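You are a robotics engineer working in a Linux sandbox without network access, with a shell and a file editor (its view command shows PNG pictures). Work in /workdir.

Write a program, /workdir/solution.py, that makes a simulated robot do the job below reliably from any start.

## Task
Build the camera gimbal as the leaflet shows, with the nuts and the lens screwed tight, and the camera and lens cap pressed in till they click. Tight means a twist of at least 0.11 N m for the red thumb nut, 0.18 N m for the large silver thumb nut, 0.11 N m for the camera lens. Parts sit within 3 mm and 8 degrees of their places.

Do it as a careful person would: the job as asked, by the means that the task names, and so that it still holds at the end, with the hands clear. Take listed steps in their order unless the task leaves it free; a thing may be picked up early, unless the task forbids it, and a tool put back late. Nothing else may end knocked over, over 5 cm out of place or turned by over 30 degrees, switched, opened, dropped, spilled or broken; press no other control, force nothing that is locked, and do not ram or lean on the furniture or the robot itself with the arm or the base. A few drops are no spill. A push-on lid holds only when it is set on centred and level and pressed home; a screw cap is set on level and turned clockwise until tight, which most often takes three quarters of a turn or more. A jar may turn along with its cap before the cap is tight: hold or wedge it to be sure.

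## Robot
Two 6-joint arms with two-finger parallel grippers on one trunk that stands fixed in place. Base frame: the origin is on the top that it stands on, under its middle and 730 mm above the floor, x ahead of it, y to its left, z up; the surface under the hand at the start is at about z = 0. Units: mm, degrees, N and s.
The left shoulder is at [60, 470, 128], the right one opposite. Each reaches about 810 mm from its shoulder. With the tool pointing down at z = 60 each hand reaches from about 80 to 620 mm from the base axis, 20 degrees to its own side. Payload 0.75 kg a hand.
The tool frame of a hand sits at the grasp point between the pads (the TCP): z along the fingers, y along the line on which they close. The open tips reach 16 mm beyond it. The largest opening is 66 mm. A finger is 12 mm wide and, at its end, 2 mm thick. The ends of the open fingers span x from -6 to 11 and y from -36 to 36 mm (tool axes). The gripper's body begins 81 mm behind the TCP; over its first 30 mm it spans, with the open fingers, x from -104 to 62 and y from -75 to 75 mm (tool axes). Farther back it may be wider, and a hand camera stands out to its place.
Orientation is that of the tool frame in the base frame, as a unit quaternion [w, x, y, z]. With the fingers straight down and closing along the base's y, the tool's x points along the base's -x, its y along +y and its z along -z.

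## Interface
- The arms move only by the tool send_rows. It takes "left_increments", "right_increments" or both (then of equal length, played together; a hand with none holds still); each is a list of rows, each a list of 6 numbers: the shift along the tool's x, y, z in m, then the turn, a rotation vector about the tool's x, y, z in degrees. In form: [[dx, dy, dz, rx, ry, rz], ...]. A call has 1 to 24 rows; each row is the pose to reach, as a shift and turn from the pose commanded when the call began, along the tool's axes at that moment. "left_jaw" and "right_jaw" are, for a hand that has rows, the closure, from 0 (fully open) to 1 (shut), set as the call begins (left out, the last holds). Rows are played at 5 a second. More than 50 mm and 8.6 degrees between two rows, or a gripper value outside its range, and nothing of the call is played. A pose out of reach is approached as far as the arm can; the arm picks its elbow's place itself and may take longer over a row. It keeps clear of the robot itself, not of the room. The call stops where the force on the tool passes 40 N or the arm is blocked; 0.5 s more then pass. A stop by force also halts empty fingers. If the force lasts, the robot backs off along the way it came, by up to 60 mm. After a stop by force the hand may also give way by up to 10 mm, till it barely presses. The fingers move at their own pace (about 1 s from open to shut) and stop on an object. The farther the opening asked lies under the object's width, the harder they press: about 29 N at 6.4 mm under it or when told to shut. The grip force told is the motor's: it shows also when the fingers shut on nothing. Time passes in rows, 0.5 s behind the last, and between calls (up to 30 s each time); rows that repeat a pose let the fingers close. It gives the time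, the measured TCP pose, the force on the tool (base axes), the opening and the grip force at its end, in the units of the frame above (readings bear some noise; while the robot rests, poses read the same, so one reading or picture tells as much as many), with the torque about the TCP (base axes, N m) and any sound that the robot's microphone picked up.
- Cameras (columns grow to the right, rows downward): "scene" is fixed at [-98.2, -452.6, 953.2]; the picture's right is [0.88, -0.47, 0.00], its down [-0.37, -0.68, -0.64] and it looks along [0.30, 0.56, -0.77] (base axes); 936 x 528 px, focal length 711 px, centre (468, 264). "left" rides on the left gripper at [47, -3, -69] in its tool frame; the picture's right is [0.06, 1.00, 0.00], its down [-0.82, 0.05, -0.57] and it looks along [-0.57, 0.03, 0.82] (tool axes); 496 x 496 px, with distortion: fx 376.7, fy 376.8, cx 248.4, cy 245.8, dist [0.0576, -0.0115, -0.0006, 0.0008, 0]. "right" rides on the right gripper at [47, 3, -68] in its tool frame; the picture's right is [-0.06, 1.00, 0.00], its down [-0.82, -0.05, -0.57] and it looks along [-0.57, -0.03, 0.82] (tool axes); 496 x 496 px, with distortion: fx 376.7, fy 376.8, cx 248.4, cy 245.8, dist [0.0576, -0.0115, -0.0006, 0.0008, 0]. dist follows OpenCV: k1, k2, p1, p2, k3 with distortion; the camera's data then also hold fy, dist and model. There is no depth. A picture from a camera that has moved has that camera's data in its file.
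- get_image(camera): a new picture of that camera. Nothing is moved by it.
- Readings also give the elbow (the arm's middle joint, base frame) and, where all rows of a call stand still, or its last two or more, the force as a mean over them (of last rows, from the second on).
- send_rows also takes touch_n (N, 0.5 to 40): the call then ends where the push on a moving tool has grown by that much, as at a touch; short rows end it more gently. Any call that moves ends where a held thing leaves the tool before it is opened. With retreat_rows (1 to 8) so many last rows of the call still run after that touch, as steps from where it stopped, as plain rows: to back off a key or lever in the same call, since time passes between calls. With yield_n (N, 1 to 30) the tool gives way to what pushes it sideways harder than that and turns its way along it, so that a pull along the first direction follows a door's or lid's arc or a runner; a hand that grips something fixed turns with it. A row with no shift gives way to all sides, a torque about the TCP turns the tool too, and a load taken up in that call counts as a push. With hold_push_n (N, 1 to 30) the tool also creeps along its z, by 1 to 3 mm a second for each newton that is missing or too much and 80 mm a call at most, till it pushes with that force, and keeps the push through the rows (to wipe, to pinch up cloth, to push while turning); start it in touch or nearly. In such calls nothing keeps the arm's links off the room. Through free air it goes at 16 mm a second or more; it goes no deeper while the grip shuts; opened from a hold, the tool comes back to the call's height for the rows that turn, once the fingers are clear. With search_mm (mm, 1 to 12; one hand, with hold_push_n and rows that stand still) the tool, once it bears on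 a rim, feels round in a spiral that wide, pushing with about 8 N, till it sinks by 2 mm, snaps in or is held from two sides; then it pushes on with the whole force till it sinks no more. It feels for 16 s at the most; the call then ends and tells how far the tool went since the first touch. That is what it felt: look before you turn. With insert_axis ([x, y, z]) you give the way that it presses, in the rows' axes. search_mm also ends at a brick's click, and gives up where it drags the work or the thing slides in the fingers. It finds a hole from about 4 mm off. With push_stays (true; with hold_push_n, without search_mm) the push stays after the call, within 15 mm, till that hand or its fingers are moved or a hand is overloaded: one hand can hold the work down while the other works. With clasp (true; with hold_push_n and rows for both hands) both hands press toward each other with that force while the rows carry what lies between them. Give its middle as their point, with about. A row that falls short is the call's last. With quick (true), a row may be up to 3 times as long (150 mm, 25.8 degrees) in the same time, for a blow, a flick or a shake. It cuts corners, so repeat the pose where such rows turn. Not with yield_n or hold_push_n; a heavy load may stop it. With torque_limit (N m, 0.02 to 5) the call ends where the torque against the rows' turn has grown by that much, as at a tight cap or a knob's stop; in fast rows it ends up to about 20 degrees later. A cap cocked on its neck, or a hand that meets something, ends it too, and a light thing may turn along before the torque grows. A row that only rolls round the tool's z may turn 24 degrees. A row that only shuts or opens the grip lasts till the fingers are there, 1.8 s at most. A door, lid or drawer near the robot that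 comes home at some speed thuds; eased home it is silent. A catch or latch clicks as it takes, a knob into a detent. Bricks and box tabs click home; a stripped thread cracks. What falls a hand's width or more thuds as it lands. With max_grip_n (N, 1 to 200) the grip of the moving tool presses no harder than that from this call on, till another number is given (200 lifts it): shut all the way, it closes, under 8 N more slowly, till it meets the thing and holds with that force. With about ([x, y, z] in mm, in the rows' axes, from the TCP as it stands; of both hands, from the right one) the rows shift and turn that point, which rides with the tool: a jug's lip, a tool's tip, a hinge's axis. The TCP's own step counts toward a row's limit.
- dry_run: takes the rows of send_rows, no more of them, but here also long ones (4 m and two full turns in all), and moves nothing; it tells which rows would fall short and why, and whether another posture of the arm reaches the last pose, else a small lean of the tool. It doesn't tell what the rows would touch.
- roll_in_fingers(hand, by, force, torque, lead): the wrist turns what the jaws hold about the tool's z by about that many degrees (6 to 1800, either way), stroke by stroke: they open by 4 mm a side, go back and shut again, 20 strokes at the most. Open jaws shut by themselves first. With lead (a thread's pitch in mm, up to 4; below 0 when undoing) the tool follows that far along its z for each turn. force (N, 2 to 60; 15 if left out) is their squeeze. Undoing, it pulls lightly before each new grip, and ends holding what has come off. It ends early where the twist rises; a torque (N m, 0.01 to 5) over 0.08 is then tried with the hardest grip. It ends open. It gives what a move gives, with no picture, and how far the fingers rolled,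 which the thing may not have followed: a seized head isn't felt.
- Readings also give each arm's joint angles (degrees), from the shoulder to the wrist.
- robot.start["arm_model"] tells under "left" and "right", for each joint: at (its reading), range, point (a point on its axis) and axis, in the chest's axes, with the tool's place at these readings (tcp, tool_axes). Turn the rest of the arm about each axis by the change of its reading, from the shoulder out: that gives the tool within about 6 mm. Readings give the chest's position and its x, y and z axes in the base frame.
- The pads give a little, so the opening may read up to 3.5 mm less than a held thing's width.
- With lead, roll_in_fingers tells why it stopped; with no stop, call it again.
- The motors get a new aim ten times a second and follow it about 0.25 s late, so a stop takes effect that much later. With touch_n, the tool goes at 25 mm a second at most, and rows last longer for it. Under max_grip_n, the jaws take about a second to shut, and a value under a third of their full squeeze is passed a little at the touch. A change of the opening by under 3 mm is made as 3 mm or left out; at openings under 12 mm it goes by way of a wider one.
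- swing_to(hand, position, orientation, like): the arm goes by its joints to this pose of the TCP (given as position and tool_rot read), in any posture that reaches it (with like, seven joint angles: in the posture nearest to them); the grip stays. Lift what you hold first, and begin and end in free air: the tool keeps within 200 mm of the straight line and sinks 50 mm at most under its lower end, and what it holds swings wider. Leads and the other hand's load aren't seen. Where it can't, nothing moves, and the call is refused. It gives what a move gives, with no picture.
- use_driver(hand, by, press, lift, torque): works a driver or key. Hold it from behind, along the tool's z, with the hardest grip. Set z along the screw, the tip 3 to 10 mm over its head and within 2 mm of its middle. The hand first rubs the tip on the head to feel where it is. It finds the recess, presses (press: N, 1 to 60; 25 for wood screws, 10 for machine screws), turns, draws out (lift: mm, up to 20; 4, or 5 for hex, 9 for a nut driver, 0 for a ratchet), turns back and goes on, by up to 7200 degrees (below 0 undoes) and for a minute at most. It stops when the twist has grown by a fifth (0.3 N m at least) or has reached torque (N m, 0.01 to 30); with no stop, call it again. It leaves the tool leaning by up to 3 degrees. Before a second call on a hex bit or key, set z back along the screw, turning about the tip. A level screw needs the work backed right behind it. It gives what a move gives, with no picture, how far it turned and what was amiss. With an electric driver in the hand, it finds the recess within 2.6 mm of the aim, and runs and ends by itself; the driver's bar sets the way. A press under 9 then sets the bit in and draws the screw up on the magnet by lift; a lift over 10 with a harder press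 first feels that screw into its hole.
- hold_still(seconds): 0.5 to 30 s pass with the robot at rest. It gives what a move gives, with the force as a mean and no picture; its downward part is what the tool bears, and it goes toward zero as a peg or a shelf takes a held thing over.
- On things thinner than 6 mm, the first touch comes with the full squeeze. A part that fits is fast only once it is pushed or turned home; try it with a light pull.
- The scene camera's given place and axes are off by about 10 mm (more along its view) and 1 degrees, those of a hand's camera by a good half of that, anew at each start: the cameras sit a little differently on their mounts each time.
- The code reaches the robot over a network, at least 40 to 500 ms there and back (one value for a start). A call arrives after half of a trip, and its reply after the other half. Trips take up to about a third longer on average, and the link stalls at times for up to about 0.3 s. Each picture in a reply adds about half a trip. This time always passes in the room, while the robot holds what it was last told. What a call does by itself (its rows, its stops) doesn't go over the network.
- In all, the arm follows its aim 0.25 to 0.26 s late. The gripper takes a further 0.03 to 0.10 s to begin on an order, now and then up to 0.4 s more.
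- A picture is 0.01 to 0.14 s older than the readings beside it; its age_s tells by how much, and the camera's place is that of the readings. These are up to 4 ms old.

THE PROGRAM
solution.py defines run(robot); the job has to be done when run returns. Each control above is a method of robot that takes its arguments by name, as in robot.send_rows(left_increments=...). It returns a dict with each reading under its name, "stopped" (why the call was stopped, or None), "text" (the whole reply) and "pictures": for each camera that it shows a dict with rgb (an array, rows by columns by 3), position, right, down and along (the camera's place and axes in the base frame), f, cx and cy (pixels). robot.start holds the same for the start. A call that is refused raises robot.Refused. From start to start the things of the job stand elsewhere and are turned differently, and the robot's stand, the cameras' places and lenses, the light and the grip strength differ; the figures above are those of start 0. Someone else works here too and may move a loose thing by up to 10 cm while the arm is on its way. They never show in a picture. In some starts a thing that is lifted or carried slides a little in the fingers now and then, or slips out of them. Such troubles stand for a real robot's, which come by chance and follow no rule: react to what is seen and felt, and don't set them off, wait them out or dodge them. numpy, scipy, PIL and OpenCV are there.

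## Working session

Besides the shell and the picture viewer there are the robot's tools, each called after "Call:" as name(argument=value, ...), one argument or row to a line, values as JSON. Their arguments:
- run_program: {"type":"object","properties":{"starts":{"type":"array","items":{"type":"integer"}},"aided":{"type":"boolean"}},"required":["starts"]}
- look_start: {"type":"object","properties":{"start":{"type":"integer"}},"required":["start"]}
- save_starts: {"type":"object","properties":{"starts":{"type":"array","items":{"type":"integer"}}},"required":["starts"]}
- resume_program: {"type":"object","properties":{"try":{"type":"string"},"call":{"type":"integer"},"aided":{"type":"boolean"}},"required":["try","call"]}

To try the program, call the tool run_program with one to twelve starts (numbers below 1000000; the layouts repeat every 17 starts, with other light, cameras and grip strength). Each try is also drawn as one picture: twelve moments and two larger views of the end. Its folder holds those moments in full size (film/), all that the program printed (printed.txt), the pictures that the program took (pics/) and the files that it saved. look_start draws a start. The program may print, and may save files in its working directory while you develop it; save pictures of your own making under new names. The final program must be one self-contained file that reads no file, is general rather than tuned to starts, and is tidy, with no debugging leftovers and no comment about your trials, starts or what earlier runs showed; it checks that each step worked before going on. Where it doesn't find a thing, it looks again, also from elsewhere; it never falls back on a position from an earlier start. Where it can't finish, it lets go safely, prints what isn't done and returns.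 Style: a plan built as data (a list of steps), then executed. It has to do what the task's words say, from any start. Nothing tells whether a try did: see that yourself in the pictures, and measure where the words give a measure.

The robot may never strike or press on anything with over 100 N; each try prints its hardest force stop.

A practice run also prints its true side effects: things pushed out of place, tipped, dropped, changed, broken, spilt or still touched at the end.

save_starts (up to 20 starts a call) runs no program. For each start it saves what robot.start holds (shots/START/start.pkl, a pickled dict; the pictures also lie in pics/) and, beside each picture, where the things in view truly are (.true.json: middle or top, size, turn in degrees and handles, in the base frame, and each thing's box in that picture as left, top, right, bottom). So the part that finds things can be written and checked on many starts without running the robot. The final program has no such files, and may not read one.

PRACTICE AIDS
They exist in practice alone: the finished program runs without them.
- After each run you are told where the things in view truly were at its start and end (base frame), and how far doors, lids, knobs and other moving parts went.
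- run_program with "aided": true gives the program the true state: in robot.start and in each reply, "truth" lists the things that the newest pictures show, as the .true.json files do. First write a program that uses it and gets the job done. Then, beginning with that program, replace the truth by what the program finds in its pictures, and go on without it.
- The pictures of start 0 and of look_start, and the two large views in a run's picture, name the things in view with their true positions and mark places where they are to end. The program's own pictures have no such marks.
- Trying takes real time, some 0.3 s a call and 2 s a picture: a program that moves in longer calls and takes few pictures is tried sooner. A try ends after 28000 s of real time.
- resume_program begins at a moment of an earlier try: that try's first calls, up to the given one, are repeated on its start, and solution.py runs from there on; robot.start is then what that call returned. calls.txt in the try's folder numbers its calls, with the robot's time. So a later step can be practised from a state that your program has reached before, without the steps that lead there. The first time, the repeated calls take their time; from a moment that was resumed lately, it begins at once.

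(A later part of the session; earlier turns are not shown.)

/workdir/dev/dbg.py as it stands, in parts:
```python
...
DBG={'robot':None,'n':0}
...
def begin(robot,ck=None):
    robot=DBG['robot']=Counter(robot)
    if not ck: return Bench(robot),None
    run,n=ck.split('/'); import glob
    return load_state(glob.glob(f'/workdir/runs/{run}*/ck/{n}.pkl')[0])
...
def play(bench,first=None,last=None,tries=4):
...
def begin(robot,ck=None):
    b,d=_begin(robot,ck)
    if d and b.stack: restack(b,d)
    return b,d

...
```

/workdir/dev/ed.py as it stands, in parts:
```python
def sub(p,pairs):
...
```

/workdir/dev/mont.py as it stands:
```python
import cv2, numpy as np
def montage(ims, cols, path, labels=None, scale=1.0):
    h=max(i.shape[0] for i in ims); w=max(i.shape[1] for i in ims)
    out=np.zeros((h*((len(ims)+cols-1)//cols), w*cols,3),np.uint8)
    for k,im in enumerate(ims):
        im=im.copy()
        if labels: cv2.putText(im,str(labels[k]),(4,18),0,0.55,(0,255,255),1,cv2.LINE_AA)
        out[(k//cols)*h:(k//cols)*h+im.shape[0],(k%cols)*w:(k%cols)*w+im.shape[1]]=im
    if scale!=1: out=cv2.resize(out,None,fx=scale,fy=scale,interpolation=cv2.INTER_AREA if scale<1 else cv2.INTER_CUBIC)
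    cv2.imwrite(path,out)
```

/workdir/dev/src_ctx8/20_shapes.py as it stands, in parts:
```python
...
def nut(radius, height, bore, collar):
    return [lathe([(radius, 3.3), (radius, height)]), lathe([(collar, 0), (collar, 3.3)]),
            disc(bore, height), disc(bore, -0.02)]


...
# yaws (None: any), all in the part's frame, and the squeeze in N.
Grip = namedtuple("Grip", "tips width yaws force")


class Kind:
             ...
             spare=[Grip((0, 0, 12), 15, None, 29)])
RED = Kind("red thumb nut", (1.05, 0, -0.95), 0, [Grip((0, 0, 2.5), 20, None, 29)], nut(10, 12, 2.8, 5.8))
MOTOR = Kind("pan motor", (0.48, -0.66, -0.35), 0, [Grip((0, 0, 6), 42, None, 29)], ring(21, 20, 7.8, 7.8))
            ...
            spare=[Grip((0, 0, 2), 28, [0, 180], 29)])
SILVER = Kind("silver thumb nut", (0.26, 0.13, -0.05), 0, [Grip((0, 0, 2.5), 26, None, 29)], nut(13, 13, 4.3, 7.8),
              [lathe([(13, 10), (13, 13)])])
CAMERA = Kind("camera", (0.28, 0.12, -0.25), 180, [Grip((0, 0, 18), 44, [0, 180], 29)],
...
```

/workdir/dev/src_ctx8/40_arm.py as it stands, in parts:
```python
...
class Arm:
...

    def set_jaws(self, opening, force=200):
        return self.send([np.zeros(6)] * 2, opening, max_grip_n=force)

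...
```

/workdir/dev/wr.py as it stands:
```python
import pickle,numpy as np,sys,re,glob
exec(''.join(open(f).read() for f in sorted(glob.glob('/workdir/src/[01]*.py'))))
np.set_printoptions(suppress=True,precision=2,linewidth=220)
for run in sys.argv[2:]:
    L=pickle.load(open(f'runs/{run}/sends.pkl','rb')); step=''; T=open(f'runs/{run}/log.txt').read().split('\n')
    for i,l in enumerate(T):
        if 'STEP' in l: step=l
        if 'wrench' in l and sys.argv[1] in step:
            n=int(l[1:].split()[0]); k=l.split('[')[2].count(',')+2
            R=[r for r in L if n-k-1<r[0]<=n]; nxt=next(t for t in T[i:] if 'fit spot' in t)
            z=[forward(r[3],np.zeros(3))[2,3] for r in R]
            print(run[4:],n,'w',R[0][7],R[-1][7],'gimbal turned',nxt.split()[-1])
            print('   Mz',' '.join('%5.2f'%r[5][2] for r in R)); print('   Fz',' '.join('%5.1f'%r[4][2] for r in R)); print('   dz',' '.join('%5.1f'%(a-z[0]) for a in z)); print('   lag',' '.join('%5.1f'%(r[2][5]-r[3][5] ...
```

Call:
resume_program(
  try="044_start18",
  call=1504,
  aided=true,
)

```text
start 18: the program ran to its end; ended at 2826 s after 103 calls; force stops 0; side effects: none; picture: runs/045_start18/film.png
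truly, at the start (base frame, mm): gimbal mounting plate middle [328.0, 62.0, 24.0], turned 13.0 degrees; tall blue damper middle [441.0, 152.0, 8.0], turned 139.0 degrees; short white damper middle [361.0, 154.0, 6.0], turned -96.0 degrees; tall blue damper middle [263.0, 195.0, 8.0], turned 4.0 degrees; short white damper middle [240.0, 321.0, 6.0], turned 174.0 degrees; tall blue damper middle [299.0, 289.0, 8.0], turned -147.0 degrees; short white damper middle [106.0, 218.0, 6.0], turned 13.0 degrees; tall blue damper middle [339.0, 383.0, 8.0], turned -157.0 degrees; short white damper middle [274.0, 395.0, 6.0], turned 126.0 degrees; floating plate middle [418.0, 267.0, 20.0], turned -85.0 degrees; pan motor middle [180.0, -293.0, 10.0], turned -89.0 degrees; gimbal yoke middle [235.0, -189.0, 33.0], turned -12.0 degrees; red thumb nut middle [212.0, 136.0, 6.0], turned 165.0 degrees; red thumb nut middle [220.0, -47.0, 6.0], turned -29.0 degrees; red thumb nut middle [150.0, 167.0, 6.0], turned -8.0 degrees; red thumb nut middle [214.0, 77.0, 6.0], turned 120.0 degrees
truly, at the end (base frame, mm): gimbal mounting plate middle [376.0, 424.0, 24.0], turned -50.0 degrees; short white damper middle [433.0, 411.0, 32.0], turned -66.0 degrees; short white damper middle [377.0, 366.0, 32.0], turned -172.0 degrees; tall blue damper middle [375.0, 482.0, 14.0], turned -154.0 degrees; short white damper middle [375.0, 482.0, 32.0], turned 133.0 degrees; floating plate middle [376.0, 423.0, 42.0], turned 129.0 degrees; pan motor middle [376.0, 423.0, 36.0], turned -120.0 degrees; gimbal yoke middle [376.0, 423.0, 79.0], turned 129.0 degrees; red thumb nut middle [433.0, 411.0, 44.0], turned -168.0 degrees; red thumb nut middle [378.0, 365.0, 44.0], turned 84.0 degrees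; red thumb nut middle [375.0, 482.0, 44.0], turned 144.0 degrees; large silver thumb nut middle [376.0, 423.0, 58.0], turned 14.0 degrees; survey camera middle [351.0, -111.0, 22.0], turned -170.0 degrees; camera lens middle [300.0, -324.0, 15.0], turned -78.0 degrees; lens cap middle [127.0, 76.0, 6.0], turned -95.0 degrees; propeller blade middle [305.0, -554.0, 67.0], turned 90.0 degrees
Traceback (most recent call last):
  File "solution.py", line 1989, in run
    start,last=stroke_at(find_axis(bench,arm.look(),fitting.at,mark,30),dz)
               ~~~~~~~~~^^^^^^^^^^^^^^^^^^^^^^^^^^^^^^^^^^^^^^^^^^^^^^^^^^^
  File "solution.py", line 1984, in stroke_at
    return free_sweep(bench,fitting,tool,opening)
  File "solution.py", line 1661, in free_sweep
    raise Setback(f"no room to turn the {fitting.name}")
<run_path>.Setback: no room to turn the silver thumb nut
```

```bash
cd /workdir; grep -A8 "EXP" runs/045_start18/log.txt | cut -d']' -f2- | grep -v "^--"
```

```text
 EXP push 0 force 29 dz 0 dx 0 shut 0 g 0.1 q6 3 66
     Mz    0.07  -0.01  -0.04  -0.05   0.00   0.01   0.04   0.02   0.01
     Fz    0.20  -0.60  -0.10   0.20  -0.30   0.40   0.00  -0.80   0.30
     lag   0.46   0.21  -0.01   0.11   0.32  -0.02   0.45   0.48   0.09
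     w    32.50  32.50  32.50  32.50  32.50  32.50  32.50  32.50  32.50
     g     0.00   0.00   0.10   0.10   0.10   0.00   0.00   0.10   0.20
     x     0.98   0.98   0.70   0.58   0.49   0.50   1.38   0.89   0.80
     y     0.16  -0.24  -0.27   0.16  -0.36  -0.66  -0.70  -0.54  -0.85
     z     0.05   0.06   0.18   0.25   0.37   0.37   0.33   0.26   0.37
 EXP push 12 force 29 dz 0 dx 0 shut 1 g 25.3 q6 3 66
     Mz    0.07   0.06   0.18   0.28   0.31   0.22   0.32   0.31   0.13
     Fz   10.40   9.70   9.00   9.40   7.90  11.90  14.60  13.40  12.80
     lag   0.32   0.57   0.72   1.42   1.75   1.00   1.32   1.76   1.04
     w    24.60  24.40  24.30  24.30  24.40  24.60  24.80  24.80  24.50
     g    25.10  24.30  24.20  24.00  24.10  24.80  25.00  25.80  24.90
     x    -0.20  -0.29  -0.39  -0.30  -0.70  -1.18  -1.58  -2.21  -2.55
     y    -0.01   0.18   0.16  -0.02   0.16   0.43   0.60   1.22   2.12
     z    -0.29  -0.68  -1.05  -1.36  -1.45  -1.63  -1.91  -2.14  -2.35
 EXP push 4 force 29 dz 0 dx 0 shut 1 g 25.7 q6 3 66
     Mz    0.12   0.09   0.13   0.25   0.31   0.30   0.36   0.33   0.36
     Fz    5.80   3.90   4.80   3.80   6.30   5.80   9.30   8.30  12.00
     lag   0.56   0.72   0.60   1.26   1.21   1.32   1.47   1.41   1.63
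     w    24.80  24.50  24.30  24.30  24.40  24.50  24.80  24.80  24.80
     g    25.10  24.60  23.90  23.10  24.20  24.80  24.90  25.40  25.70
     x    -0.01  -0.11  -0.09  -0.30  -0.78  -1.08  -1.19  -1.61  -1.82
     y     0.02   0.01  -0.02  -0.00   0.23   0.42   1.01   1.41   1.53
     z    -0.02  -0.20  -0.18  -0.29  -0.25  -0.34  -0.35  -0.46  -0.67
 EXP push 4 force 200 dz 0 dx 0 shut 1 g 33.2 q6 3 66
     Mz    0.20   0.10   0.11   0.21   0.30   0.43   0.36   0.43   0.42
     Fz    6.00   2.00   5.30   6.00   4.30   4.80   6.40   7.00   8.70
     lag   0.49   0.42   0.46   0.94   1.32   2.00   1.53   1.54   1.98
     w    24.80  24.50  24.20  24.10  24.20  24.30  24.30  24.50  24.60
     g    33.10  32.70  33.20  32.90  32.90  33.20  33.10  33.40  33.40
     x    -0.08  -0.17  -0.29  -0.37  -0.36  -0.17  -0.29  -0.57  -0.50
     y    -0.03  -0.04   0.06   0.04   0.03   0.24   0.35   0.71   0.94
     z    -0.07  -0.16  -0.27  -0.25  -0.34  -0.45  -0.56  -0.63  -0.76
 EXP push 0 force 200 dz 0 dx 0 shut 1 g 33.3 q6 6 69
     Mz    0.15   0.16   0.03   0.08   0.15   0.13   0.06   0.11   0.18
     Fz   -0.40   3.90  -0.10  -0.90   0.70  -0.30   0.50   0.40   0.80
     lag   0.59   0.99   0.51   0.55   0.77   0.82   0.27   0.45   0.64
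     w    24.80  24.60  24.30  24.30  24.20  24.10  24.10  24.10  24.10
     g    32.90  33.20  33.20  33.60  32.90  32.90  33.30  32.90  32.60
     x    -0.20   0.31  -0.19  -0.10  -0.18  -0.21  -0.29  -0.20  -0.18
     y    -0.40  -0.48  -0.32  -0.31  -0.42  -0.49  -0.80  -0.60  -0.23
     z     0.01  -0.10   0.02   0.01   0.03  -0.10   0.02  -0.09  -0.07
 EXP push 4 force 200 dz 2.5 dx 0 shut 1 g 33.4 q6 9 75
     Mz    0.18   0.18   0.06   0.16   0.19   0.35   0.36   0.40   0.41
     Fz    9.50   5.80   5.60   5.60   6.20   4.60   5.30   6.70   7.00
     lag   0.77   0.92   0.55   0.80   1.00   1.30   1.59   1.74   1.39
     w    24.80  24.80  24.20  24.20  24.10  24.20  24.30  24.40  24.60
     g    32.90  33.20  33.60  32.80  32.70  32.60  33.80  33.50  33.10
     x     0.21   0.19  -0.12  -0.21  -0.39  -0.49  -0.49  -0.50  -0.78
     y    -0.10  -0.09   0.21   0.20   0.18   0.18   0.28   0.48   1.04
     z    -0.10  -0.20  -0.31  -0.40  -0.49  -0.58  -0.68  -0.79  -0.87
```

```bash
cd /workdir; python3 dev/wr.py "tighten the lens" 044_start18 044_start19 044_start20 044_start21 2>&1 | grep -v "Fz\|dz" | cut -c1-130; for s in 18 19 20 21; do awk '/STEP tighten the lens/{t=1} /STEP put on the lens cap/{t=0} t' runs/044_start$s/log.txt | grep "spin\|  > " | cut -c1-170 | tail -5; echo; done
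```

```text
start18 1678 w 36.3 36.3 gimbal turned -0.]
   Mz  0.00  0.21  0.23
   lag   0.0   0.7   1.3
start19 1740 w 36.4 36.4 gimbal turned -0.1]
   Mz  0.01  0.20  0.18  0.22  0.71
   lag   0.0   0.7   1.0   1.0   2.9
start20 1645 w 36.2 36.2 gimbal turned -0.1]
   Mz -0.01  0.20  0.19
   lag   0.0   0.8   1.2
start21 1844 w 36.1 36.1 gimbal turned -0.3]
   Mz  0.00  0.20  0.25
   lag  -0.1   1.0   1.3
[1642 2910s]   spin tcp [371.05 422.08 143.09] tilt 0.2 q6 156 w 36.1 Fz 10.6 Mz 0.02
[1649 2928s]   spin tcp [370.45 421.79 141.09] tilt 0.2 q6 156 w 36.0 Fz 12.7 Mz 0.01
[1660 2951s]   spin tcp [370.27 422.06 142.12] tilt 0.1 q6 156 w 36.1 Fz 12.5 Mz 0.05
[1669 2971s]   > send_rows {'torque_limit': 0.1} ['stopped in row 13 (left hand): the torque grew by the amount asked; the commanded pose is now the measured one']
[1669 2971s]   spin tcp [369.87 421.95 141.53] tilt 0.1 q6 -6 w 36.1 Fz 5.5 Mz -0.19

[1697 3319s]   spin tcp [391.4  390.21 144.76] tilt 0.2 q6 156 w 36.0 Fz 9.8 Mz 0.05
[1706 3340s]   spin tcp [391.18 390.31 141.97] tilt 0.2 q6 156 w 36.0 Fz 10.8 Mz 0.01
[1713 3357s]   spin tcp [391.18 390.41 141.88] tilt 0.2 q6 156 w 36.0 Fz 9.0 Mz 0.07
[1729 3391s]   > send_rows {'torque_limit': 0.1} ['stopped in row 12 (left hand): the torque grew by the amount asked; the commanded pose is now the measured one']
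[1729 3391s]   spin tcp [390.89 390.31 142.87] tilt 0.2 q6 -22 w 36.4 Fz 6.3 Mz -0.15

[1612 2640s]   spin tcp [365.35 343.67 141.96] tilt 0.1 q6 156 w 36.0 Fz 11.4 Mz 0.04
[1620 2657s]   spin tcp [364.84 343.46 142.66] tilt 0.3 q6 156 w 36.2 Fz 13.6 Mz 0.03
[1627 2675s]   spin tcp [364.73 343.57 140.84] tilt 0.3 q6 156 w 36.2 Fz 11.2 Mz 0.06
[1635 2691s]   > send_rows {'torque_limit': 0.1} ['stopped in row 12 (left hand): the torque grew by the amount asked; the commanded pose is now the measured one']
[1635 2691s]   spin tcp [364.64 343.86 141.65] tilt 0.3 q6 -19 w 36.0 Fz 3.7 Mz -0.19

[1814 3050s]   spin tcp [363.56 366.62 142.27] tilt 0.0 q6 156 w 36.1 Fz 13.8 Mz 0.04
[1821 3066s]   spin tcp [363.88 366.71 141.98] tilt 0.2 q6 156 w 35.9 Fz 11.2 Mz 0.07
[1828 3082s]   spin tcp [363.97 366.62 141.76] tilt 0.2 q6 156 w 36.0 Fz 9.5 Mz 0.05
[1835 3097s]   > send_rows {'torque_limit': 0.1} ['stopped in row 12 (left hand): the torque grew by the amount asked; the commanded pose is now the measured one']
[1835 3097s]   spin tcp [363.55 366.62 142.17] tilt 0.0 q6 -20 w 36.0 Fz 7.7 Mz -0.15
```

```bash
cd /workdir; python3 dev/wr.py "tighten the red" 044_start18 044_start19 044_start20 044_start21 2>&1 | grep -v "Fz\|dz\|lag" | paste - - | sed 's/  */ /g; s/gimbal turned/g/' | cut -c1-150
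```

```text
start18 606 w 18.8 18.5 g 0.1]	 Mz 0.03 0.04 0.11 0.11 0.14 0.20 0.21
start18 759 w 18.9 18.8 g 0.1]	 Mz -0.03 0.07 0.06 0.09 0.09 0.18 0.08 0.17 0.13 0.21 0.22
start18 870 w 18.8 18.5 g -0.4]	 Mz 0.01 0.05 0.15 0.22 0.15 0.28 0.27
start18 998 w 18.5 18.6 g 0.2]	 Mz 0.03 0.11 0.14 0.20 0.23
start19 721 w 18.7 18.4 g -0.4]	 Mz 0.00 0.03 0.06 0.13 0.19 0.22
start19 830 w 18.7 18.4 g -5.3]	 Mz 0.00 0.06 0.12 0.11 0.13 0.07 0.19 0.19
start19 940 w 18.7 18.7 g -0.6]	 Mz 0.01 0.19 0.18 0.18 0.25 0.21
start19 1065 w 18.4 18.4 g 1.1]	 Mz 0.01 0.09 0.16 0.21 0.27
start20 647 w 18.5 18.5 g -0.2]	 Mz 0.00 0.13 0.17 0.17 0.24 0.24
start20 747 w 18.5 18.2 g 0.2]	 Mz -0.01 0.13 0.22 0.25
start20 870 w 18.8 18.5 g -0.3]	 Mz 0.03 0.11 0.08 0.13 0.13 0.23 0.16 0.18 0.27 0.23
start20 1007 w 18.8 18.8 g 0.]	 Mz 0.00 0.04 0.03 0.06 0.04 0.02 0.03 0.05 0.01 0.02 0.03 0.07 0.02
start20 1029 w 18.8 18.5 g -0.2]	 Mz 0.02 0.16 0.14 0.19 0.09 0.09 0.16 0.20 0.21
start21 809 w 18.4 18.4 g -0.3]	 Mz -0.04 0.21 0.16 0.20 0.25
start21 914 w 18.9 18.4 g -12.5]	 Mz 0.01 0.11 0.04 0.10 0.18 0.18 0.14 0.11 0.17 0.17 0.26 0.26
start21 1046 w 18.9 18.4 g -0.]	 Mz -0.02 0.05 0.04 0.07 0.14 0.18 0.24 0.22
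start21 1128 w 18.9 18.9 g 0.2]	 Mz 0.03 0.03 0.07 0.03 -0.02 0.04 0.03 0.02 0.03 0.04 0.04 0.06 0.00
start21 1165 w 18.8 18.4 g -0.]	 Mz 0.00 0.12 0.18 0.17 0.25 0.25
```

```bash
cd /workdir; cat dev/ed.py; python3 - <<'E'
import sys; sys.path.insert(0,'dev')
from ed import sub
sub('src/20_shapes.py',[
('Grip = namedtuple("Grip", "tips width yaws force")\n','Grip = namedtuple("Grip", "tips width yaws force")\nFULL_SQUEEZE = 200\n'),
('[Grip((0, 0, 2.5), 20, None, 29)]','[Grip((0, 0, 2.5), 20, None, FULL_SQUEEZE)]'),
('[Grip((0, 0, 2.5), 26, None, 29)], nut(13, 13, 4.3, 7.8),\n              [lathe','[Grip((0, 0, 2.5), 26, None, FULL_SQUEEZE)],\n              nut(13, 13, 4.3, 7.8), [lathe'),
])
sub('src/40_arm.py',[('force=200','force=FULL_SQUEEZE')])
E
cat > dev/e23.py <<'E'
def run(robot):
    bench,done=begin(robot,None); DBG['bench']=bench
    play(bench,None,None,8)
E
dev/mk.sh dev/dbg.py dev/e23.py
```

```text
def sub(p,pairs):
    s=open(p).read()
    for a,b in pairs:
        if isinstance(a,tuple):
            i=s.index(a[0]); j=s.index(a[1],i) if a[1] else len(s); s=s[:i]+b+s[j:]
        else:
            assert a in s,(p,a); s=s.replace(a,b)
    open(p,'w').write(s)
```

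Call:
run_program(
  starts=[22,23,24,25,26,27],
  aided=true,
)

```text
start 22: the program ran to its end; ended at 2789 s after 1734 calls; force stops 0; side effects: none; picture: runs/046_start22/film.png
truly, at the start (base frame, mm): gimbal mounting plate middle [257.0, 59.0, 24.0], turned 63.0 degrees; tall blue damper middle [384.0, 151.0, 8.0], turned 122.0 degrees; short white damper middle [259.0, -100.0, 6.0], turned -175.0 degrees; tall blue damper middle [135.0, -33.0, 8.0], turned -17.0 degrees; short white damper middle [435.0, -8.0, 6.0], turned 161.0 degrees; tall blue damper middle [151.0, 141.0, 8.0], turned 125.0 degrees; short white damper middle [153.0, 335.0, 6.0], turned -170.0 degrees; tall blue damper middle [78.0, 103.0, 8.0], turned -72.0 degrees; short white damper middle [198.0, 210.0, 6.0], turned -34.0 degrees; floating plate middle [364.0, 364.0, 20.0], turned 51.0 degrees; pan motor middle [237.0, -198.0, 10.0], turned -2.0 degrees; gimbal yoke middle [519.0, -304.0, 33.0], turned -38.0 degrees; red thumb nut middle [410.0, 106.0, 6.0], turned -107.0 degrees; red thumb nut middle [287.0, 187.0, 6.0], turned 99.0 degrees; red thumb nut middle [208.0, 421.0, 6.0], turned 147.0 degrees; red thumb nut middle [133.0, 212.0, 6.0], turned 55.0 degrees
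truly, at the end (base frame, mm): gimbal mounting plate middle [319.0, 359.0, 24.0], turned 74.0 degrees; short white damper middle [341.0, 305.0, 32.0], turned -122.0 degrees; tall blue damper middle [341.0, 305.0, 14.0], turned -102.0 degrees; short white damper middle [272.0, 325.0, 32.0], turned -103.0 degrees; tall blue damper middle [272.0, 325.0, 14.0], turned 11.0 degrees; short white damper middle [297.0, 413.0, 32.0], turned -20.0 degrees; floating plate middle [319.0, 359.0, 42.0], turned 75.0 degrees; pan motor middle [319.0, 358.0, 36.0], turned 73.0 degrees; gimbal yoke middle [319.0, 358.0, 79.0], turned -106.0 degrees; red thumb nut middle [272.0, 324.0, 44.0], turned -81.0 degrees; red thumb nut middle [297.0, 413.0, 44.0], turned 76.0 degrees; red thumb nut middle [341.0, 305.0, 44.0], turned 105.0 degrees; red thumb nut middle [366.0, 393.0, 44.0], turned 145.0 degrees; survey camera middle [319.0, 358.0, 98.0], turned 74.0 degrees; camera lens middle [319.0, 358.0, 129.0], turned 9.0 degrees; lens cap middle [319.0, 358.0, 142.0], turned 38.0 degrees
set out the mounting plate: the floating plate is not where it was
set out the mounting plate: the floating plate is not where it was
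DONE

start 23: the program ran to its end; ended at 2939 s after 1774 calls; force stops 0; side effects: none; picture: runs/046_start23/film.png
truly, at the start (base frame, mm): gimbal mounting plate middle [365.0, 16.0, 24.0], turned -86.0 degrees; tall blue damper middle [132.0, 154.0, 8.0], turned 87.0 degrees; short white damper middle [250.0, -103.0, 6.0], turned -174.0 degrees; tall blue damper middle [454.0, 306.0, 8.0], turned 151.0 degrees; short white damper middle [357.0, -115.0, 6.0], turned -112.0 degrees; tall blue damper middle [306.0, 333.0, 8.0], turned -5.0 degrees; short white damper middle [165.0, 251.0, 6.0], turned 175.0 degrees; tall blue damper middle [286.0, 377.0, 8.0], turned 94.0 degrees; floating plate middle [403.0, 163.0, 20.0], turned -23.0 degrees; pan motor middle [455.0, -185.0, 10.0], turned 86.0 degrees; gimbal yoke middle [72.0, -137.0, 33.0], turned -167.0 degrees; red thumb nut middle [238.0, -7.0, 6.0], turned 172.0 degrees; red thumb nut middle [407.0, -109.0, 6.0], turned -76.0 degrees; large silver thumb nut middle [436.0, -273.0, 7.0], turned -129.0 degrees; survey camera middle [215.0, 100.0, 22.0], turned 108.0 degrees; camera lens middle [573.0, -222.0, 15.0], turned -127.0 degrees
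truly, at the end (base frame, mm): gimbal mounting plate middle [334.0, 338.0, 24.0], turned -78.0 degrees; short white damper middle [308.0, 286.0, 32.0], turned -146.0 degrees; short white damper middle [359.0, 390.0, 32.0], turned -91.0 degrees; short white damper middle [289.0, 375.0, 32.0], turned 145.0 degrees; floating plate middle [333.0, 338.0, 42.0], turned 102.0 degrees; pan motor middle [333.0, 338.0, 36.0], turned 179.0 degrees; gimbal yoke middle [333.0, 338.0, 79.0], turned 102.0 degrees; red thumb nut middle [308.0, 286.0, 44.0], turned 176.0 degrees; red thumb nut middle [379.0, 301.0, 44.0], turned -69.0 degrees; red thumb nut middle [359.0, 391.0, 44.0], turned -155.0 degrees; red thumb nut middle [289.0, 375.0, 44.0], turned 45.0 degrees; survey camera middle [333.0, 338.0, 98.0], turned 102.0 degrees; camera lens middle [333.0, 338.0, 129.0], turned -29.0 degrees; lens cap middle [333.0, 338.0, 142.0], turned 57.0 degrees; propeller blade middle [355.0, -604.0, 67.0], turned 90.0 degrees; cracked propeller blade middle [264.0, -518.0, 5.0], turned -87.0 degrees
DONE

start 24: the program ran to its end; ended at 785 s after 463 calls; force stops 0; side effects: none; picture: runs/046_start24/film.png
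truly, at the start (base frame, mm): gimbal mounting plate middle [327.0, -53.0, 24.0], turned 141.0 degrees; tall blue damper middle [131.0, -138.0, 8.0], turned 156.0 degrees; short white damper middle [186.0, -57.0, 6.0], turned -101.0 degrees; tall blue damper middle [306.0, 222.0, 8.0], turned -102.0 degrees; short white damper middle [159.0, 21.0, 6.0], turned -18.0 degrees; tall blue damper middle [135.0, 120.0, 8.0], turned -76.0 degrees; short white damper middle [308.0, 125.0, 6.0], turned 131.0 degrees; tall blue damper middle [138.0, 338.0, 8.0], turned 15.0 degrees; short white damper middle [229.0, 185.0, 6.0], turned -175.0 degrees; floating plate middle [416.0, 229.0, 20.0], turned -87.0 degrees; pan motor middle [133.0, -214.0, 10.0], turned 50.0 degrees; gimbal yoke middle [301.0, -374.0, 33.0], turned -89.0 degrees; red thumb nut middle [188.0, 369.0, 6.0], turned 83.0 degrees; red thumb nut middle [257.0, 335.0, 6.0], turned -153.0 degrees; red thumb nut middle [115.0, 193.0, 6.0], turned 71.0 degrees; red thumb nut middle [340.0, 77.0, 6.0], turned 23.0 degrees
truly, at the end (base frame, mm): gimbal mounting plate middle [381.0, 374.0, 24.0], turned -162.0 degrees; tall blue damper middle [131.0, -138.0, 8.0], turned 156.0 degrees; tall blue damper middle [348.0, 326.0, 14.0], turned -30.0 degrees; tall blue damper middle [326.0, 394.0, 14.0], turned 21.0 degrees; tall blue damper middle [435.0, 355.0, 14.0], turned 130.0 degrees; short white damper middle [229.0, 185.0, 6.0], turned -175.0 degrees; floating plate middle [188.0, 263.0, 20.0], turned 41.0 degrees; pan motor middle [133.0, -214.0, 10.0], turned 50.0 degrees; gimbal yoke middle [301.0, -374.0, 33.0], turned -89.0 degrees; red thumb nut middle [188.0, 369.0, 6.0], turned 83.0 degrees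; red thumb nut middle [257.0, 335.0, 6.0], turned -153.0 degrees; red thumb nut middle [115.0, 193.0, 6.0], turned 71.0 degrees; large silver thumb nut middle [246.0, 82.0, 7.0], turned 54.0 degrees; camera lens middle [247.0, -300.0, 15.0], turned 3.0 degrees; lens cap middle [518.0, -263.0, 6.0], turned 178.0 degrees; red scrap tray middle [420.0, -480.0, 11.0], turned -90.0 degrees
put on the blue damper 1: the blue damper has shifted in the fingers
put on the blue damper 4: the blue damper is not where it was
put on the blue damper 4: the blue damper has been moved
put on the blue damper 4: the fingers missed the blue damper
put on the blue damper 4: the blue damper has been moved
put on the blue damper 4: the blue damper has been moved
put on the blue damper 4: the blue damper has been moved
put on the blue damper 4: the fingers missed the blue damper
put on the blue damper 4: the blue damper has been moved
GAVE UP put on the blue damper 4

start 25: the program ran to its end; ended at 2806 s after 1688 calls; force stops 0; side effects: none; picture: runs/046_start25/film.png
truly, at the start (base frame, mm): gimbal mounting plate middle [268.0, -150.0, 24.0], turned -104.0 degrees; tall blue damper middle [463.0, -48.0, 8.0], turned -143.0 degrees; short white damper middle [383.0, 221.0, 6.0], turned -29.0 degrees; tall blue damper middle [534.0, 275.0, 8.0], turned -172.0 degrees; short white damper middle [280.0, 18.0, 6.0], turned -157.0 degrees; tall blue damper middle [304.0, -23.0, 8.0], turned 82.0 degrees; short white damper middle [218.0, 17.0, 6.0], turned 78.0 degrees; tall blue damper middle [389.0, 269.0, 8.0], turned 162.0 degrees; short white damper middle [411.0, 359.0, 6.0], turned -33.0 degrees; floating plate middle [462.0, 230.0, 20.0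], turned -90.0 degrees; pan motor middle [382.0, -7.0, 10.0], turned -125.0 degrees; gimbal yoke middle [411.0, -150.0, 33.0], turned -64.0 degrees; red thumb nut middle [115.0, -20.0, 6.0], turned 133.0 degrees; red thumb nut middle [294.0, 181.0, 6.0], turned 147.0 degrees; red thumb nut middle [290.0, 124.0, 6.0], turned 82.0 degrees; red thumb nut middle [268.0, 248.0, 6.0], turned 53.0 degrees
truly, at the end (base frame, mm): gimbal mounting plate middle [267.0, 203.0, 24.0], turned -118.0 degrees; short white damper middle [214.0, 179.0, 32.0], turned -161.0 degrees; short white damper middle [258.0, 260.0, 32.0], turned -62.0 degrees; floating plate middle [267.0, 203.0, 42.0], turned 61.0 degrees; pan motor middle [267.0, 203.0, 36.0], turned -134.0 degrees; gimbal yoke middle [267.0, 203.0, 79.0], turned 62.0 degrees; red thumb nut middle [277.0, 145.0, 44.0], turned -113.0 degrees; red thumb nut middle [257.0, 260.0, 44.0], turned 111.0 degrees; red thumb nut middle [321.0, 226.0, 44.0], turned 54.0 degrees; red thumb nut middle [213.0, 179.0, 44.0], turned 3.0 degrees; survey camera middle [267.0, 203.0, 98.0], turned -118.0 degrees; camera lens middle [267.0, 203.0, 129.0], turned 84.0 degrees; lens cap middle [267.0, 203.0, 143.0], turned -135.0 degrees; propeller blade middle [355.0, -604.0, 67.0], turned 90.0 degrees; cracked propeller blade middle [264.0, -518.0, 5.0], turned -87.0 degrees; red scrap tray middle [470.0, -480.0, 11.0], turned -90.0 degrees
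DONE

start 26: the program ran to its end; ended at 1453 s after 944 calls; force stops 0; side effects: gb low1 is still touched; picture: runs/046_start26/film.png
truly, at the start (base frame, mm): gimbal mounting plate middle [360.0, 180.0, 24.0], turned -90.0 degrees; tall blue damper middle [269.0, 201.0, 8.0], turned 144.0 degrees; short white damper middle [362.0, 72.0, 6.0], turned 68.0 degrees; tall blue damper middle [407.0, 288.0, 8.0], turned 145.0 degrees; short white damper middle [246.0, 162.0, 6.0], turned -78.0 degrees; tall blue damper middle [176.0, 534.0, 8.0], turned 41.0 degrees; short white damper middle [241.0, 329.0, 6.0], turned 92.0 degrees; tall blue damper middle [185.0, 258.0, 8.0], turned 167.0 degrees; short white damper middle [388.0, 355.0, 6.0], turned -12.0 degrees; floating plate middle [433.0, 540.0, 20.0], turned 51.0 degrees; pan motor middle [275.0, -2.0, 10.0], turned 8.0 degrees; gimbal yoke middle [202.0, 70.0, 33.0], turned -17.0 degrees; red thumb nut middle [288.0, 279.0, 6.0], turned 96.0 degrees; red thumb nut middle [246.0, 279.0, 6.0], turned 119.0 degrees; red thumb nut middle [434.0, 86.0, 6.0], turned -174.0 degrees; red thumb nut middle [193.0, 447.0, 6.0], turned -83.0 degrees
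truly, at the end (base frame, mm): gimbal mounting plate middle [359.0, 222.0, 24.0], turned -79.0 degrees; tall blue damper middle [280.0, 234.0, 9.0], turned -64.0 degrees; short white damper middle [362.0, 72.0, 6.0], turned 68.0 degrees; tall blue damper middle [315.0, 260.0, 93.0], turned 139.0 degrees; short white damper middle [314.0, 261.0, 12.0], turned -43.0 degrees; tall blue damper middle [176.0, 534.0, 8.0], turned 41.0 degrees; short white damper middle [241.0, 329.0, 6.0], turned 92.0 degrees; tall blue damper middle [185.0, 258.0, 8.0], turned 167.0 degrees; floating plate middle [433.0, 540.0, 20.0], turned 51.0 degrees; pan motor middle [275.0, -2.0, 10.0], turned 8.0 degrees; gimbal yoke middle [202.0, 70.0, 33.0], turned -17.0 degrees; red thumb nut middle [441.0, 400.0, 6.0], turned 116.0 degrees; red thumb nut middle [246.0, 279.0, 6.0], turned 119.0 degrees; red thumb nut middle [434.0, 86.0, 6.0], turned -174.0 degrees; red thumb nut middle [193.0, 447.0, 6.0], turned -83.0 degrees; large silver thumb nut middle [234.0, -201.0, 7.0], turned 23.0 degrees
put on the blue damper 1: the blue damper 1 is not at its place
put on the blue damper 1: the blue damper is not where it was
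put on the blue damper 1: the blue damper is not where it was
put on the blue damper 1: the blue damper is not where it was
put on the blue damper 1: the blue damper 1 is not at its place
put on the blue damper 1: the blue damper has shifted in the fingers
put on the blue damper 1: the blue damper is not where it was
put on the blue damper 1: the blue damper has shifted in the fingers
GAVE UP put on the blue damper 1

start 27: the program ran to its end; ended at 2685 s after 1648 calls; force stops 0; side effects: none; picture: runs/046_start27/film.png
truly, at the start (base frame, mm): gimbal mounting plate middle [330.0, 97.0, 24.0], turned -25.0 degrees; tall blue damper middle [247.0, 199.0, 8.0], turned -41.0 degrees; short white damper middle [272.0, 247.0, 6.0], turned 169.0 degrees; tall blue damper middle [339.0, 479.0, 8.0], turned 7.0 degrees; short white damper middle [153.0, 58.0, 6.0], turned 142.0 degrees; tall blue damper middle [177.0, 308.0, 8.0], turned 56.0 degrees; short white damper middle [313.0, 310.0, 6.0], turned -23.0 degrees; tall blue damper middle [200.0, 425.0, 8.0], turned -137.0 degrees; short white damper middle [124.0, 266.0, 6.0], turned 136.0 degrees; floating plate middle [407.0, 337.0, 20.0], turned -85.0 degrees; pan motor middle [113.0, -65.0, 10.0], turned -145.0 degrees; gimbal yoke middle [96.0, -137.0, 33.0], turned 164.0 degrees; red thumb nut middle [429.0, -31.0, 6.0], turned 39.0 degrees; red thumb nut middle [88.0, 124.0, 6.0], turned -40.0 degrees; red thumb nut middle [421.0, 239.0, 6.0], turned -39.0 degrees; red thumb nut middle [269.0, 366.0, 6.0], turned -137.0 degrees
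truly, at the end (base frame, mm): gimbal mounting plate middle [306.0, 184.0, 24.0], turned -12.0 degrees; tall blue damper middle [254.0, 159.0, 14.0], turned -58.0 degrees; short white damper middle [269.0, 229.0, 32.0], turned 124.0 degrees; short white damper middle [344.0, 140.0, 32.0], turned -147.0 degrees; tall blue damper middle [344.0, 140.0, 14.0], turned 123.0 degrees; short white damper middle [254.0, 159.0, 32.0], turned -58.0 degrees; short white damper middle [358.0, 210.0, 32.0], turned -96.0 degrees; floating plate middle [306.0, 185.0, 42.0], turned 168.0 degrees; pan motor middle [306.0, 185.0, 36.0], turned 12.0 degrees; gimbal yoke middle [306.0, 185.0, 79.0], turned 168.0 degrees; red thumb nut middle [359.0, 210.0, 44.0], turned -1.0 degrees; red thumb nut middle [254.0, 159.0, 44.0], turned 12.0 degrees; red thumb nut middle [269.0, 229.0, 44.0], turned -18.0 degrees; red thumb nut middle [344.0, 140.0, 44.0], turned 177.0 degrees; large silver thumb nut middle [306.0, 185.0, 58.0], turned -77.0 degrees; survey camera middle [306.0, 185.0, 98.0], turned 167.0 degrees
put on the white damper 2: the white damper has been moved
put on the white damper 2: the white damper is not where it was
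DONE
```

```bash
cd /workdir; awk '/STEP put on the blue damper 1/{t=1} t' runs/046_start24/log.txt | cut -c1-190 | grep -v "  dry \|settle\|dip \|CHECK\|colour\|find_axis\|check_hold\|feel_down" | sed 's/  */ /g' | head -90
```

```text
[194 356s] STEP put on the blue damper 1
[198 359s] fit spot q 0.87 n 97 at [295.95 215.14 0. ] moved [-0.19 -0.03 0. ] [-0. -0. 0.]
[202 368s] picked blue damper by left lean 0 at [296. 215.] tcp [296.96 214.56 47.6 ] tilt 0.3 q6 2 w 16.6 Fz -2.5 Mz -0.01 part [295.83 215.78 28.18]
[205 370s] HOLD blue damper q 0.66 [-0.1 0.1 0.1 -0.8 0.9 -0. ] w 16.6 est [340.6 317.8 87.4] true [([349.0, 325.0, 88.0], -84.0, 0, [79.0, 96.0])]
[205 370s] fit spot q 0.46 n 117 at [341.39 318.62 -0. ] moved [ 0.63 0.18 -0. ] [-0. 0. 1.3]
[205 370s] fit spot q 0.46 n 117 at [341.39 318.62 -0. ] moved [ 0.63 0.18 -0. ] [-0. 0. 1.3]
[215 386s] HOLD blue damper q 0.72 [ 1.7 -0.1 4.3 0.4 0.8 -0. ] w 16.9 est [340.3 319.9 87. ] true [([348.0, 328.0, 82.0], -98.0, 0, [74.0, 90.0])]
[215 386s] PRINT put on the blue damper 1: the blue damper has shifted in the fingers
[225 402s] fit spot q 0.85 n 97 at [287.31 209.3 0. ] moved [-0.98 0.38 0. ] [0. 0. 0.]
[225 402s] put down
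[231 407s] found blue damper [287. 209. 8.] yaw -0 true [([297.0, 216.0, 8.0], -78.0, 0, [0.0, 16.0])]
[231 407s] search done blue damper True 4
[235 411s] fit spot q 0.91 n 97 at [286.96 208.92 0. ] moved [0.1 0.03 0. ] [ 0. -0. -0.]
[242 425s] picked blue damper by left lean 0 at [287. 209.] tcp [286.55 208.62 48.67] tilt 0.3 q6 33 w 16.1 Fz -3.1 Mz 0.01 part [286.13 210.23 29.05]
[245 428s] HOLD blue damper q 0.66 [-0.2 0.1 0.3 -0.5 0.6 0. ] w 16.1 est [341.5 318.8 88.5] true [([350.0, 326.0, 88.0], -29.0, 0, [80.0, 96.0])]
[245 428s] fit spot q 0.56 n 118 at [339.21 318.78 -0. ] moved [-2.18 0.16 -0. ] [-0. 0. -1.3]
[262 460s] fit spot q 0.61 n 180 at [339.48 318.34 -0. ] moved [ 0.27 -0.44 -0. ] [ 0. -0. -0.2]
[262 460s] fit confirm q 0.74 n 75 at [339.29 318.25 6.55] moved [-0.19 -0.1 0.55] [ 0. 0. -0.]
[262 460s] STEP put on the blue damper 2
[266 465s] fit spot q 0.90 n 99 at [122.62 116.11 0. ] moved [-0.81 -0.09 0. ] [ 0. -0. -0.]
[271 475s] picked blue damper by left lean 15 at [123. 116.] tcp [124.6 118.91 50.08] tilt 15.0 q6 47 w 16.1 Fz -3.1 Mz 0.0 part [123.86 116.56 29. ]
[283 495s] fit spot q 0.90 n 99 at [311.29 212.34 0. ] moved [-0.43 0.33 0. ] [0. 0. 0.]
[283 495s] put down
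[287 497s] fit spot q 0.87 n 101 at [311.08 212.29 0. ] moved [-0.22 -0.04 0. ] [ 0. -0. 0.]
[293 510s] picked blue damper by left lean 0 at [311. 212.] tcp [311.06 212.24 48.1 ] tilt 0.3 q6 2 w 16.1 Fz -2.9 Mz 0.0 part [310.94 212.46 28.44]
[296 513s] HOLD blue damper q 0.73 [-0.7 -0. -0.2 0.1 -0.3 0. ] w 16.1 est [318.1 387.6 88.7] true [([326.0, 395.0, 89.0], 20.0, 1, [81.0, 97.0])]
[296 513s] fit spot q 0.63 n 314 at [317.9 386.92 -0. ] moved [ 0.61 0.08 -0. ] [ 0. 0. -0.2]
[301 527s] wiggle tcp [317.82 388.31 62.25] tilt 0.5 q6 3 w 16.1 Fz -0.8 Mz -0.03 part [318.23 388.2 42.59]
[312 546s] fit spot q 0.64 n 301 at [318.08 388.6 -0. ] moved [ 0.18 1.69 -0. ] [ 0. 0. -1.4]
[312 546s] fit confirm q 0.72 n 78 at [317.7 388.64 6.38] moved [-0.38 0.03 0.38] [-0. -0. -0.]
[312 546s] STEP put on the blue damper 3
[316 551s] fit spot q 0.84 n 98 at [129.59 334.07 0. ] moved [-0.41 0.46 0. ] [-0. 0. 0.]
[320 560s] picked blue damper by left lean -25 at [130. 334.] tcp [132.25 328.53 48.26] tilt 25.5 q6 2 w 16.4 Fz -3.4 Mz 0.0 part [129.17 334.37 28.76]
[331 579s] fit spot q 0.92 n 92 at [396.87 258.8 0. ] moved [-0.47 -0.33 0. ] [-0. -0. -0.]
[331 579s] put down
[335 586s] fit spot q 0.85 n 97 at [397.44 258.44 0. ] moved [ 0.57 -0.36 0. ] [ 0. -0. -0.]
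[342 600s] picked blue damper by left lean 0 at [397. 258.] tcp [397.63 260. 45.61] tilt 0.4 q6 2 w 16.1 Fz -2.7 Mz 0.0 part [396.81 260.55 26.38]
[345 602s] HOLD blue damper q 0.66 [ 0. 0. -0.4 -1. 0.6 0. ] w 16.1 est [426.8 344.4 86.8] true [([434.0, 353.0, 87.0], 130.0, 0, [79.0, 95.0])]
[345 602s] fit spot q 0.49 n 183 at [426.7 345.08 -0. ] moved [ 0.09 -0.3 -0. ] [-0. 0. -0.2]
[345 602s] fit spot q 0.49 n 183 at [426.7 345.08 -0. ] moved [ 0.09 -0.3 -0. ] [-0. 0. -0.2]
[352 619s] wiggle tcp [428.45 345.95 62.06] tilt 0.4 q6 -1 w 16.1 Fz -0.2 Mz -0.01 part [427.72 346.02 42.83]
[360 633s] fit spot q 0.59 n 219 at [427.52 346.08 -0. ] moved [ 0.82 1. -0. ] [-0. 0. 1.2]
[360 633s] fit confirm q 0.71 n 78 at [427.27 346.2 6.37] moved [-0.25 0.12 0.37] [-0. -0. -0.]
[360 633s] STEP put on the blue damper 4
[366 643s] fit spot q 0.04 n 99 at [ 113.38 -134.02 0. ] moved [-1.69 -1.25 0. ] [-0. -0. -0.]
[366 643s] fit spot q 0.17 n 100 at [ 123.07 -152.41 0. ] moved [ 8. -19.63 -0. ] [ 0. -0. -0.]
[366 643s] PRINT put on the blue damper 4: the blue damper is not where it was
[379 661s] found blue damper [ 113. -142. 8.] yaw 0 true [([131.0, -138.0, 8.0], 156.0, 0, [0.0, 16.0])]
[379 661s] search done blue damper True 8
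[383 667s] fit spot q 0.10 n 99 at [ 121.59 -146.85 0. ] moved [ 8.19 -4.56 0. ] [-0. -0. -0.]
[383 667s] fit spot q 0.92 n 99 at [ 128.03 -155.15 0. ] moved [ 14.63 -12.86 0. ] [-0. -0. 0.]
[383 667s] PRINT put on the blue damper 4: the blue damper has been moved
[392 678s] fit spot q 0.83 n 99 at [ 121.51 -156.86 0. ] moved [-6.51 -1.71 0. ] [0. 0. 0.]
[396 687s] PRINT put on the blue damper 4: the fingers missed the blue damper
[409 705s] found blue damper [ 114. -142. 8.] yaw 0 true [([131.0, -138.0, 8.0], 156.0, 0, [0.0, 16.0])]
[409 705s] search done blue damper True 8
[413 712s] fit spot q 0.06 n 99 at [ 115.79 -135.13 0. ] moved [ 2.29 6.58 -0. ] [-0. -0. -0.]
[413 712s] fit spot q 0.89 n 99 at [ 135.5 -144.34 0. ] moved [22. -2.63 0. ] [ 0. -0. -0.]
[413 712s] PRINT put on the blue damper 4: the blue damper has been moved
[422 724s] fit spot q 0.12 n 99 at [ 127.43 -152.38 0. ] moved [-8.07 -8.04 0. ] [-0. 0. -0.]
[422 724s] fit spot q 0.86 n 99 at [ 124.17 -155.85 0. ] moved [-11.32 -11.51 0. ] [0. 0. 0.]
[422 724s] PRINT put on the blue damper 4: the blue damper has been moved
[431 736s] fit spot q 0.09 n 98 at [ 126.03 -150.12 -0. ] moved [ 1.86 5.73 -0. ] [-0. 0. 0.]
[431 736s] fit spot q 0.90 n 99 at [ 135.33 -144.12 0. ] moved [11.15 11.72 0. ] [ 0. -0. -0.]
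[431 736s] PRINT put on the blue damper 4: the blue damper has been moved
[440 747s] fit spot q 0.93 n 98 at [ 133.3 -147.2 0. ] moved [-2.03 -3.08 0. ] [-0. 0. 0.]
[444 756s] PRINT put on the blue damper 4: the fingers missed the blue damper
[459 780s] found blue damper [ 121. -146. 8.] yaw 0 true [([131.0, -138.0, 8.0], 156.0, 0, [0.0, 16.0])]
[459 780s] search done blue damper True 10
[463 785s] fit spot q 0.13 n 100 at [ 128.22 -148.45 0. ] moved [ 7.38 -2.08 -0. ] [ 0. -0. 0.]
[463 785s] fit spot q 0.90 n 100 at [ 133.91 -147.4 0. ] moved [13.06 -1.03 0. ] [-0. -0. 0.]
[463 785s] PRINT put on the blue damper 4: the blue damper has been moved
[463 785s] PRINT GAVE UP put on the blue damper 4
```

```bash
cd /workdir; grep -h "calib\| parts" runs/046_start24/log.txt | cut -c1-420; for s in 22 23 25 26 27; do grep -h "calib" runs/046_start$s/log.txt | tail -1 | cut -c1-300; done; ls dev; ls runs/046_start24 runs/046_start24/pics | head -20; cat dev/replay.py
```

```text
[0 0s] STEP find the parts
[114 179s]  calib [-0.97  0.27  0.21  0.07  0.73 -1.71 -1.7  -2.48  2.13  1.86 -2.38  0.03 -0.12  0.05  0.31  0.02 -0.15] [  0.1   -0.15   1.39   0.49   1.38  -2.41   1.7    2.48 -10.17   2.79   2.71   5.48  -0.4   -0.18   0.16  -0.15  -0.57]
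[148 269s]  calib [-0.99  0.09  0.24  0.09  0.83 -1.7  -1.94 -2.52  0.35  1.89 -2.41  0.03 -0.14  0.06  0.31 -0.08 -0.17] [ 0.13 -0.09  1.6   0.6   1.24 -2.37  1.94  2.52 -8.49  2.81  2.83  5.51 -0.42 -0.25  0.17 -0.17 -0.61] [ 0.09  0.03 -0.06 -0.05]
[148 269s]  parts [('red thumb nut', 327, 69), ('white damper', 297, 117), ('blue damper', 296, 215), ('white damper', 171, -64), ('silver thumb nut', 235, 76), ('white damper', 219, 179), ('mounting plate', 314, -62), ('white damper', 146, 16), ('blue damper', 123, 116), ('floating plate', 406, 221), ('lens', 234, -306), ('lens cap', 500, -263), ('red thumb nut', 105, 190), ('red thumb nut', 181, 364), ('blue damper
[148 269s] CHECKPOINT find the parts cpu 46
[139 222s]  calib [ 1.1   0.13 -0.2  -4.29  0.2   2.95  3.67  1.53 -0.51 -3.08  2.12 -3.33  0.09  0.47 -0.66 -0.56  0.05] [ 0.48  0.79 -0.1  -2.28 -0.73 -1.64 -3.67 -1.53  0.52 -0.81 -5.39 -0.91  0.08  0.05  0.42 -0.06 -0.64] [-0.05  0.03  0.09]
[151 250s]  calib [ -0.63  -0.25   0.7    3.5    2.52  -0.73   0.47  -1.79   1.4  -12.77   4.99   5.65   0.45  -0.22  -0.17   0.44  -0.07] [  0.84   0.07  -0.01  -1.37   1.05   0.8   -0.47   1.79  -0.32   3.93  -0.39 -13.67   0.82  -0.13   0.71   0.12  -0.04] [ 0.    0.04 -0.01 -0.02]
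[149 244s]  calib [ 0.09  0.31  0.   -1.05  0.1  -0.84  0.82  0.54  0.39  1.05 -0.2  -4.04  0.1   0.37 -0.83 -0.28 -0.13] [ 0.26  0.49 -0.49 -1.6   1.64 -4.32 -0.82 -0.54  0.74 -5.3  -0.93  7.82 -0.12 -0.09 -0.11  0.03 -0.11] [-0.05  0.11  0.   -0.01]
[153 240s]  calib [-0.87  0.35 -0.17  3.16 -0.27  0.07  0.08 -1.33 -0.3   1.54 -2.21 -7.49 -0.56 -0.09 -0.39 -0.05 -0.21] [ 0.91  0.34 -0.28 -2.37 -0.68 -4.05 -0.08  1.33  0.64 -5.87  8.26  0.49  0.24  0.27  0.22 -0.04 -0.01] [ 0.08 -0.06  0.03  0.01]
[148 235s]  calib [ 0.15  0.39 -0.18 -0.01 -0.08 -4.6   1.06 -0.12 -0.57 -3.79 -2.97  3.91 -0.22  0.04 -0.08 -0.23 -0.28] [  0.31   0.43   0.27  -0.62  -2.21  -1.59  -1.06   0.12   0.34 -10.25   4.69   1.33   0.31   0.63  -0.15   0.16  -0.35] [ 0.02 -0.03  0.    0.04]
ba0.pkl
ba10.pkl
ba6.pkl
base.py
bench0.pkl
bench1.pkl
bench2.pkl
bench3.pkl
bench4.pkl
bench5.pkl
bench6.pkl
bench7.pkl
bench8.pkl
cal0.pkl
cal4.pkl
dbg.py
e.py
e1.py
e10.py
e11.py
e12.py
e13.py
e14.py
e15.py
e16.py
e17.py
e18.py
e19.py
e2.py
e20.py
e21.py
e22.py
e23.py
e3.py
e4.py
e5.py
e6.py
e7.py
e8.py
e9.py
ed.py
fake.py
go.sh
lag.pkl
lg.sh
lib0.py
mk.sh
mont.py
obs0.pkl
obs1.pkl
obs2.pkl
obs3.pkl
obs4.pkl
obs5.pkl
obs6.pkl
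obs7.pkl
obs8.pkl
par.txt
plot.py
post.py
rec.py
rec2.py
replay.py
show.py
src_ctx3
src_ctx5
src_ctx6
src_ctx7
src_ctx8
stats.py
t.py
t1.py
t10.py
t11.py
t12.py
t13.py
t14.py
t15.py
t16.py
t17.py
t18.py
t19.py
t2.py
t20.py
t21.py
t22.py
t23.py
t24.py
t25.py
t26.py
t27.py
t28.py
t29.py
t3.py
t4.py
t4g.py
t5.py
t6.py
t7.py
t8.py
t9.py
views0.pkl
vis0.py
vw.py
wr.py
x0.py
x1.py
xarm.py
runs/046_start24:
calls.txt
ck
film
film.png
fits
log.txt
pics
printed.txt
sends.pkl
solution.py
views

runs/046_start24/pics:
000_left.json
000_left.png
000_right.json
000_right.png
000_scene.json
000_scene.png
import glob,pickle,sys,time,json
exec(''.join(open(f).read() for f in sorted(glob.glob('src/*.py'))))
from mont import montage
np.set_printoptions(suppress=True,precision=2,linewidth=220)
NAMES={'mounting':BASE,'blue':BLUE,'white':WHITE,'floating':FLOAT,'motor':MOTOR,'yoke':YOKE,'red':RED,'silver':SILVER,'cap':CAP,'camera lens':LENS,'camera':CAMERA}
def kind_of(name):
    for n,k in NAMES.items():
        if n in name: return k
class R: pass
def load(path):
    log=pickle.load(open(path,'rb')); r=R(); r.start=log[0][2]; arms={k:Arm(r,k) for k in('left','right')}; views=[]; truth={}
    for n,kw,out in log:
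        for t in out.get('truth') or []: truth[(t['name'],*t['centre'])]=t
        if n=='get_image':
            a=arms[kw['camera']]; pic=out['pictures'][a.side]
            views.append(View(a,pic))
        else:
            for a in arms.values(): a.read(out)
    for a in arms.values(): a.mat=mat_colour([v.rgb for v in views if v.arm is a])
    return list(arms.values()),views,list(truth.values())
```

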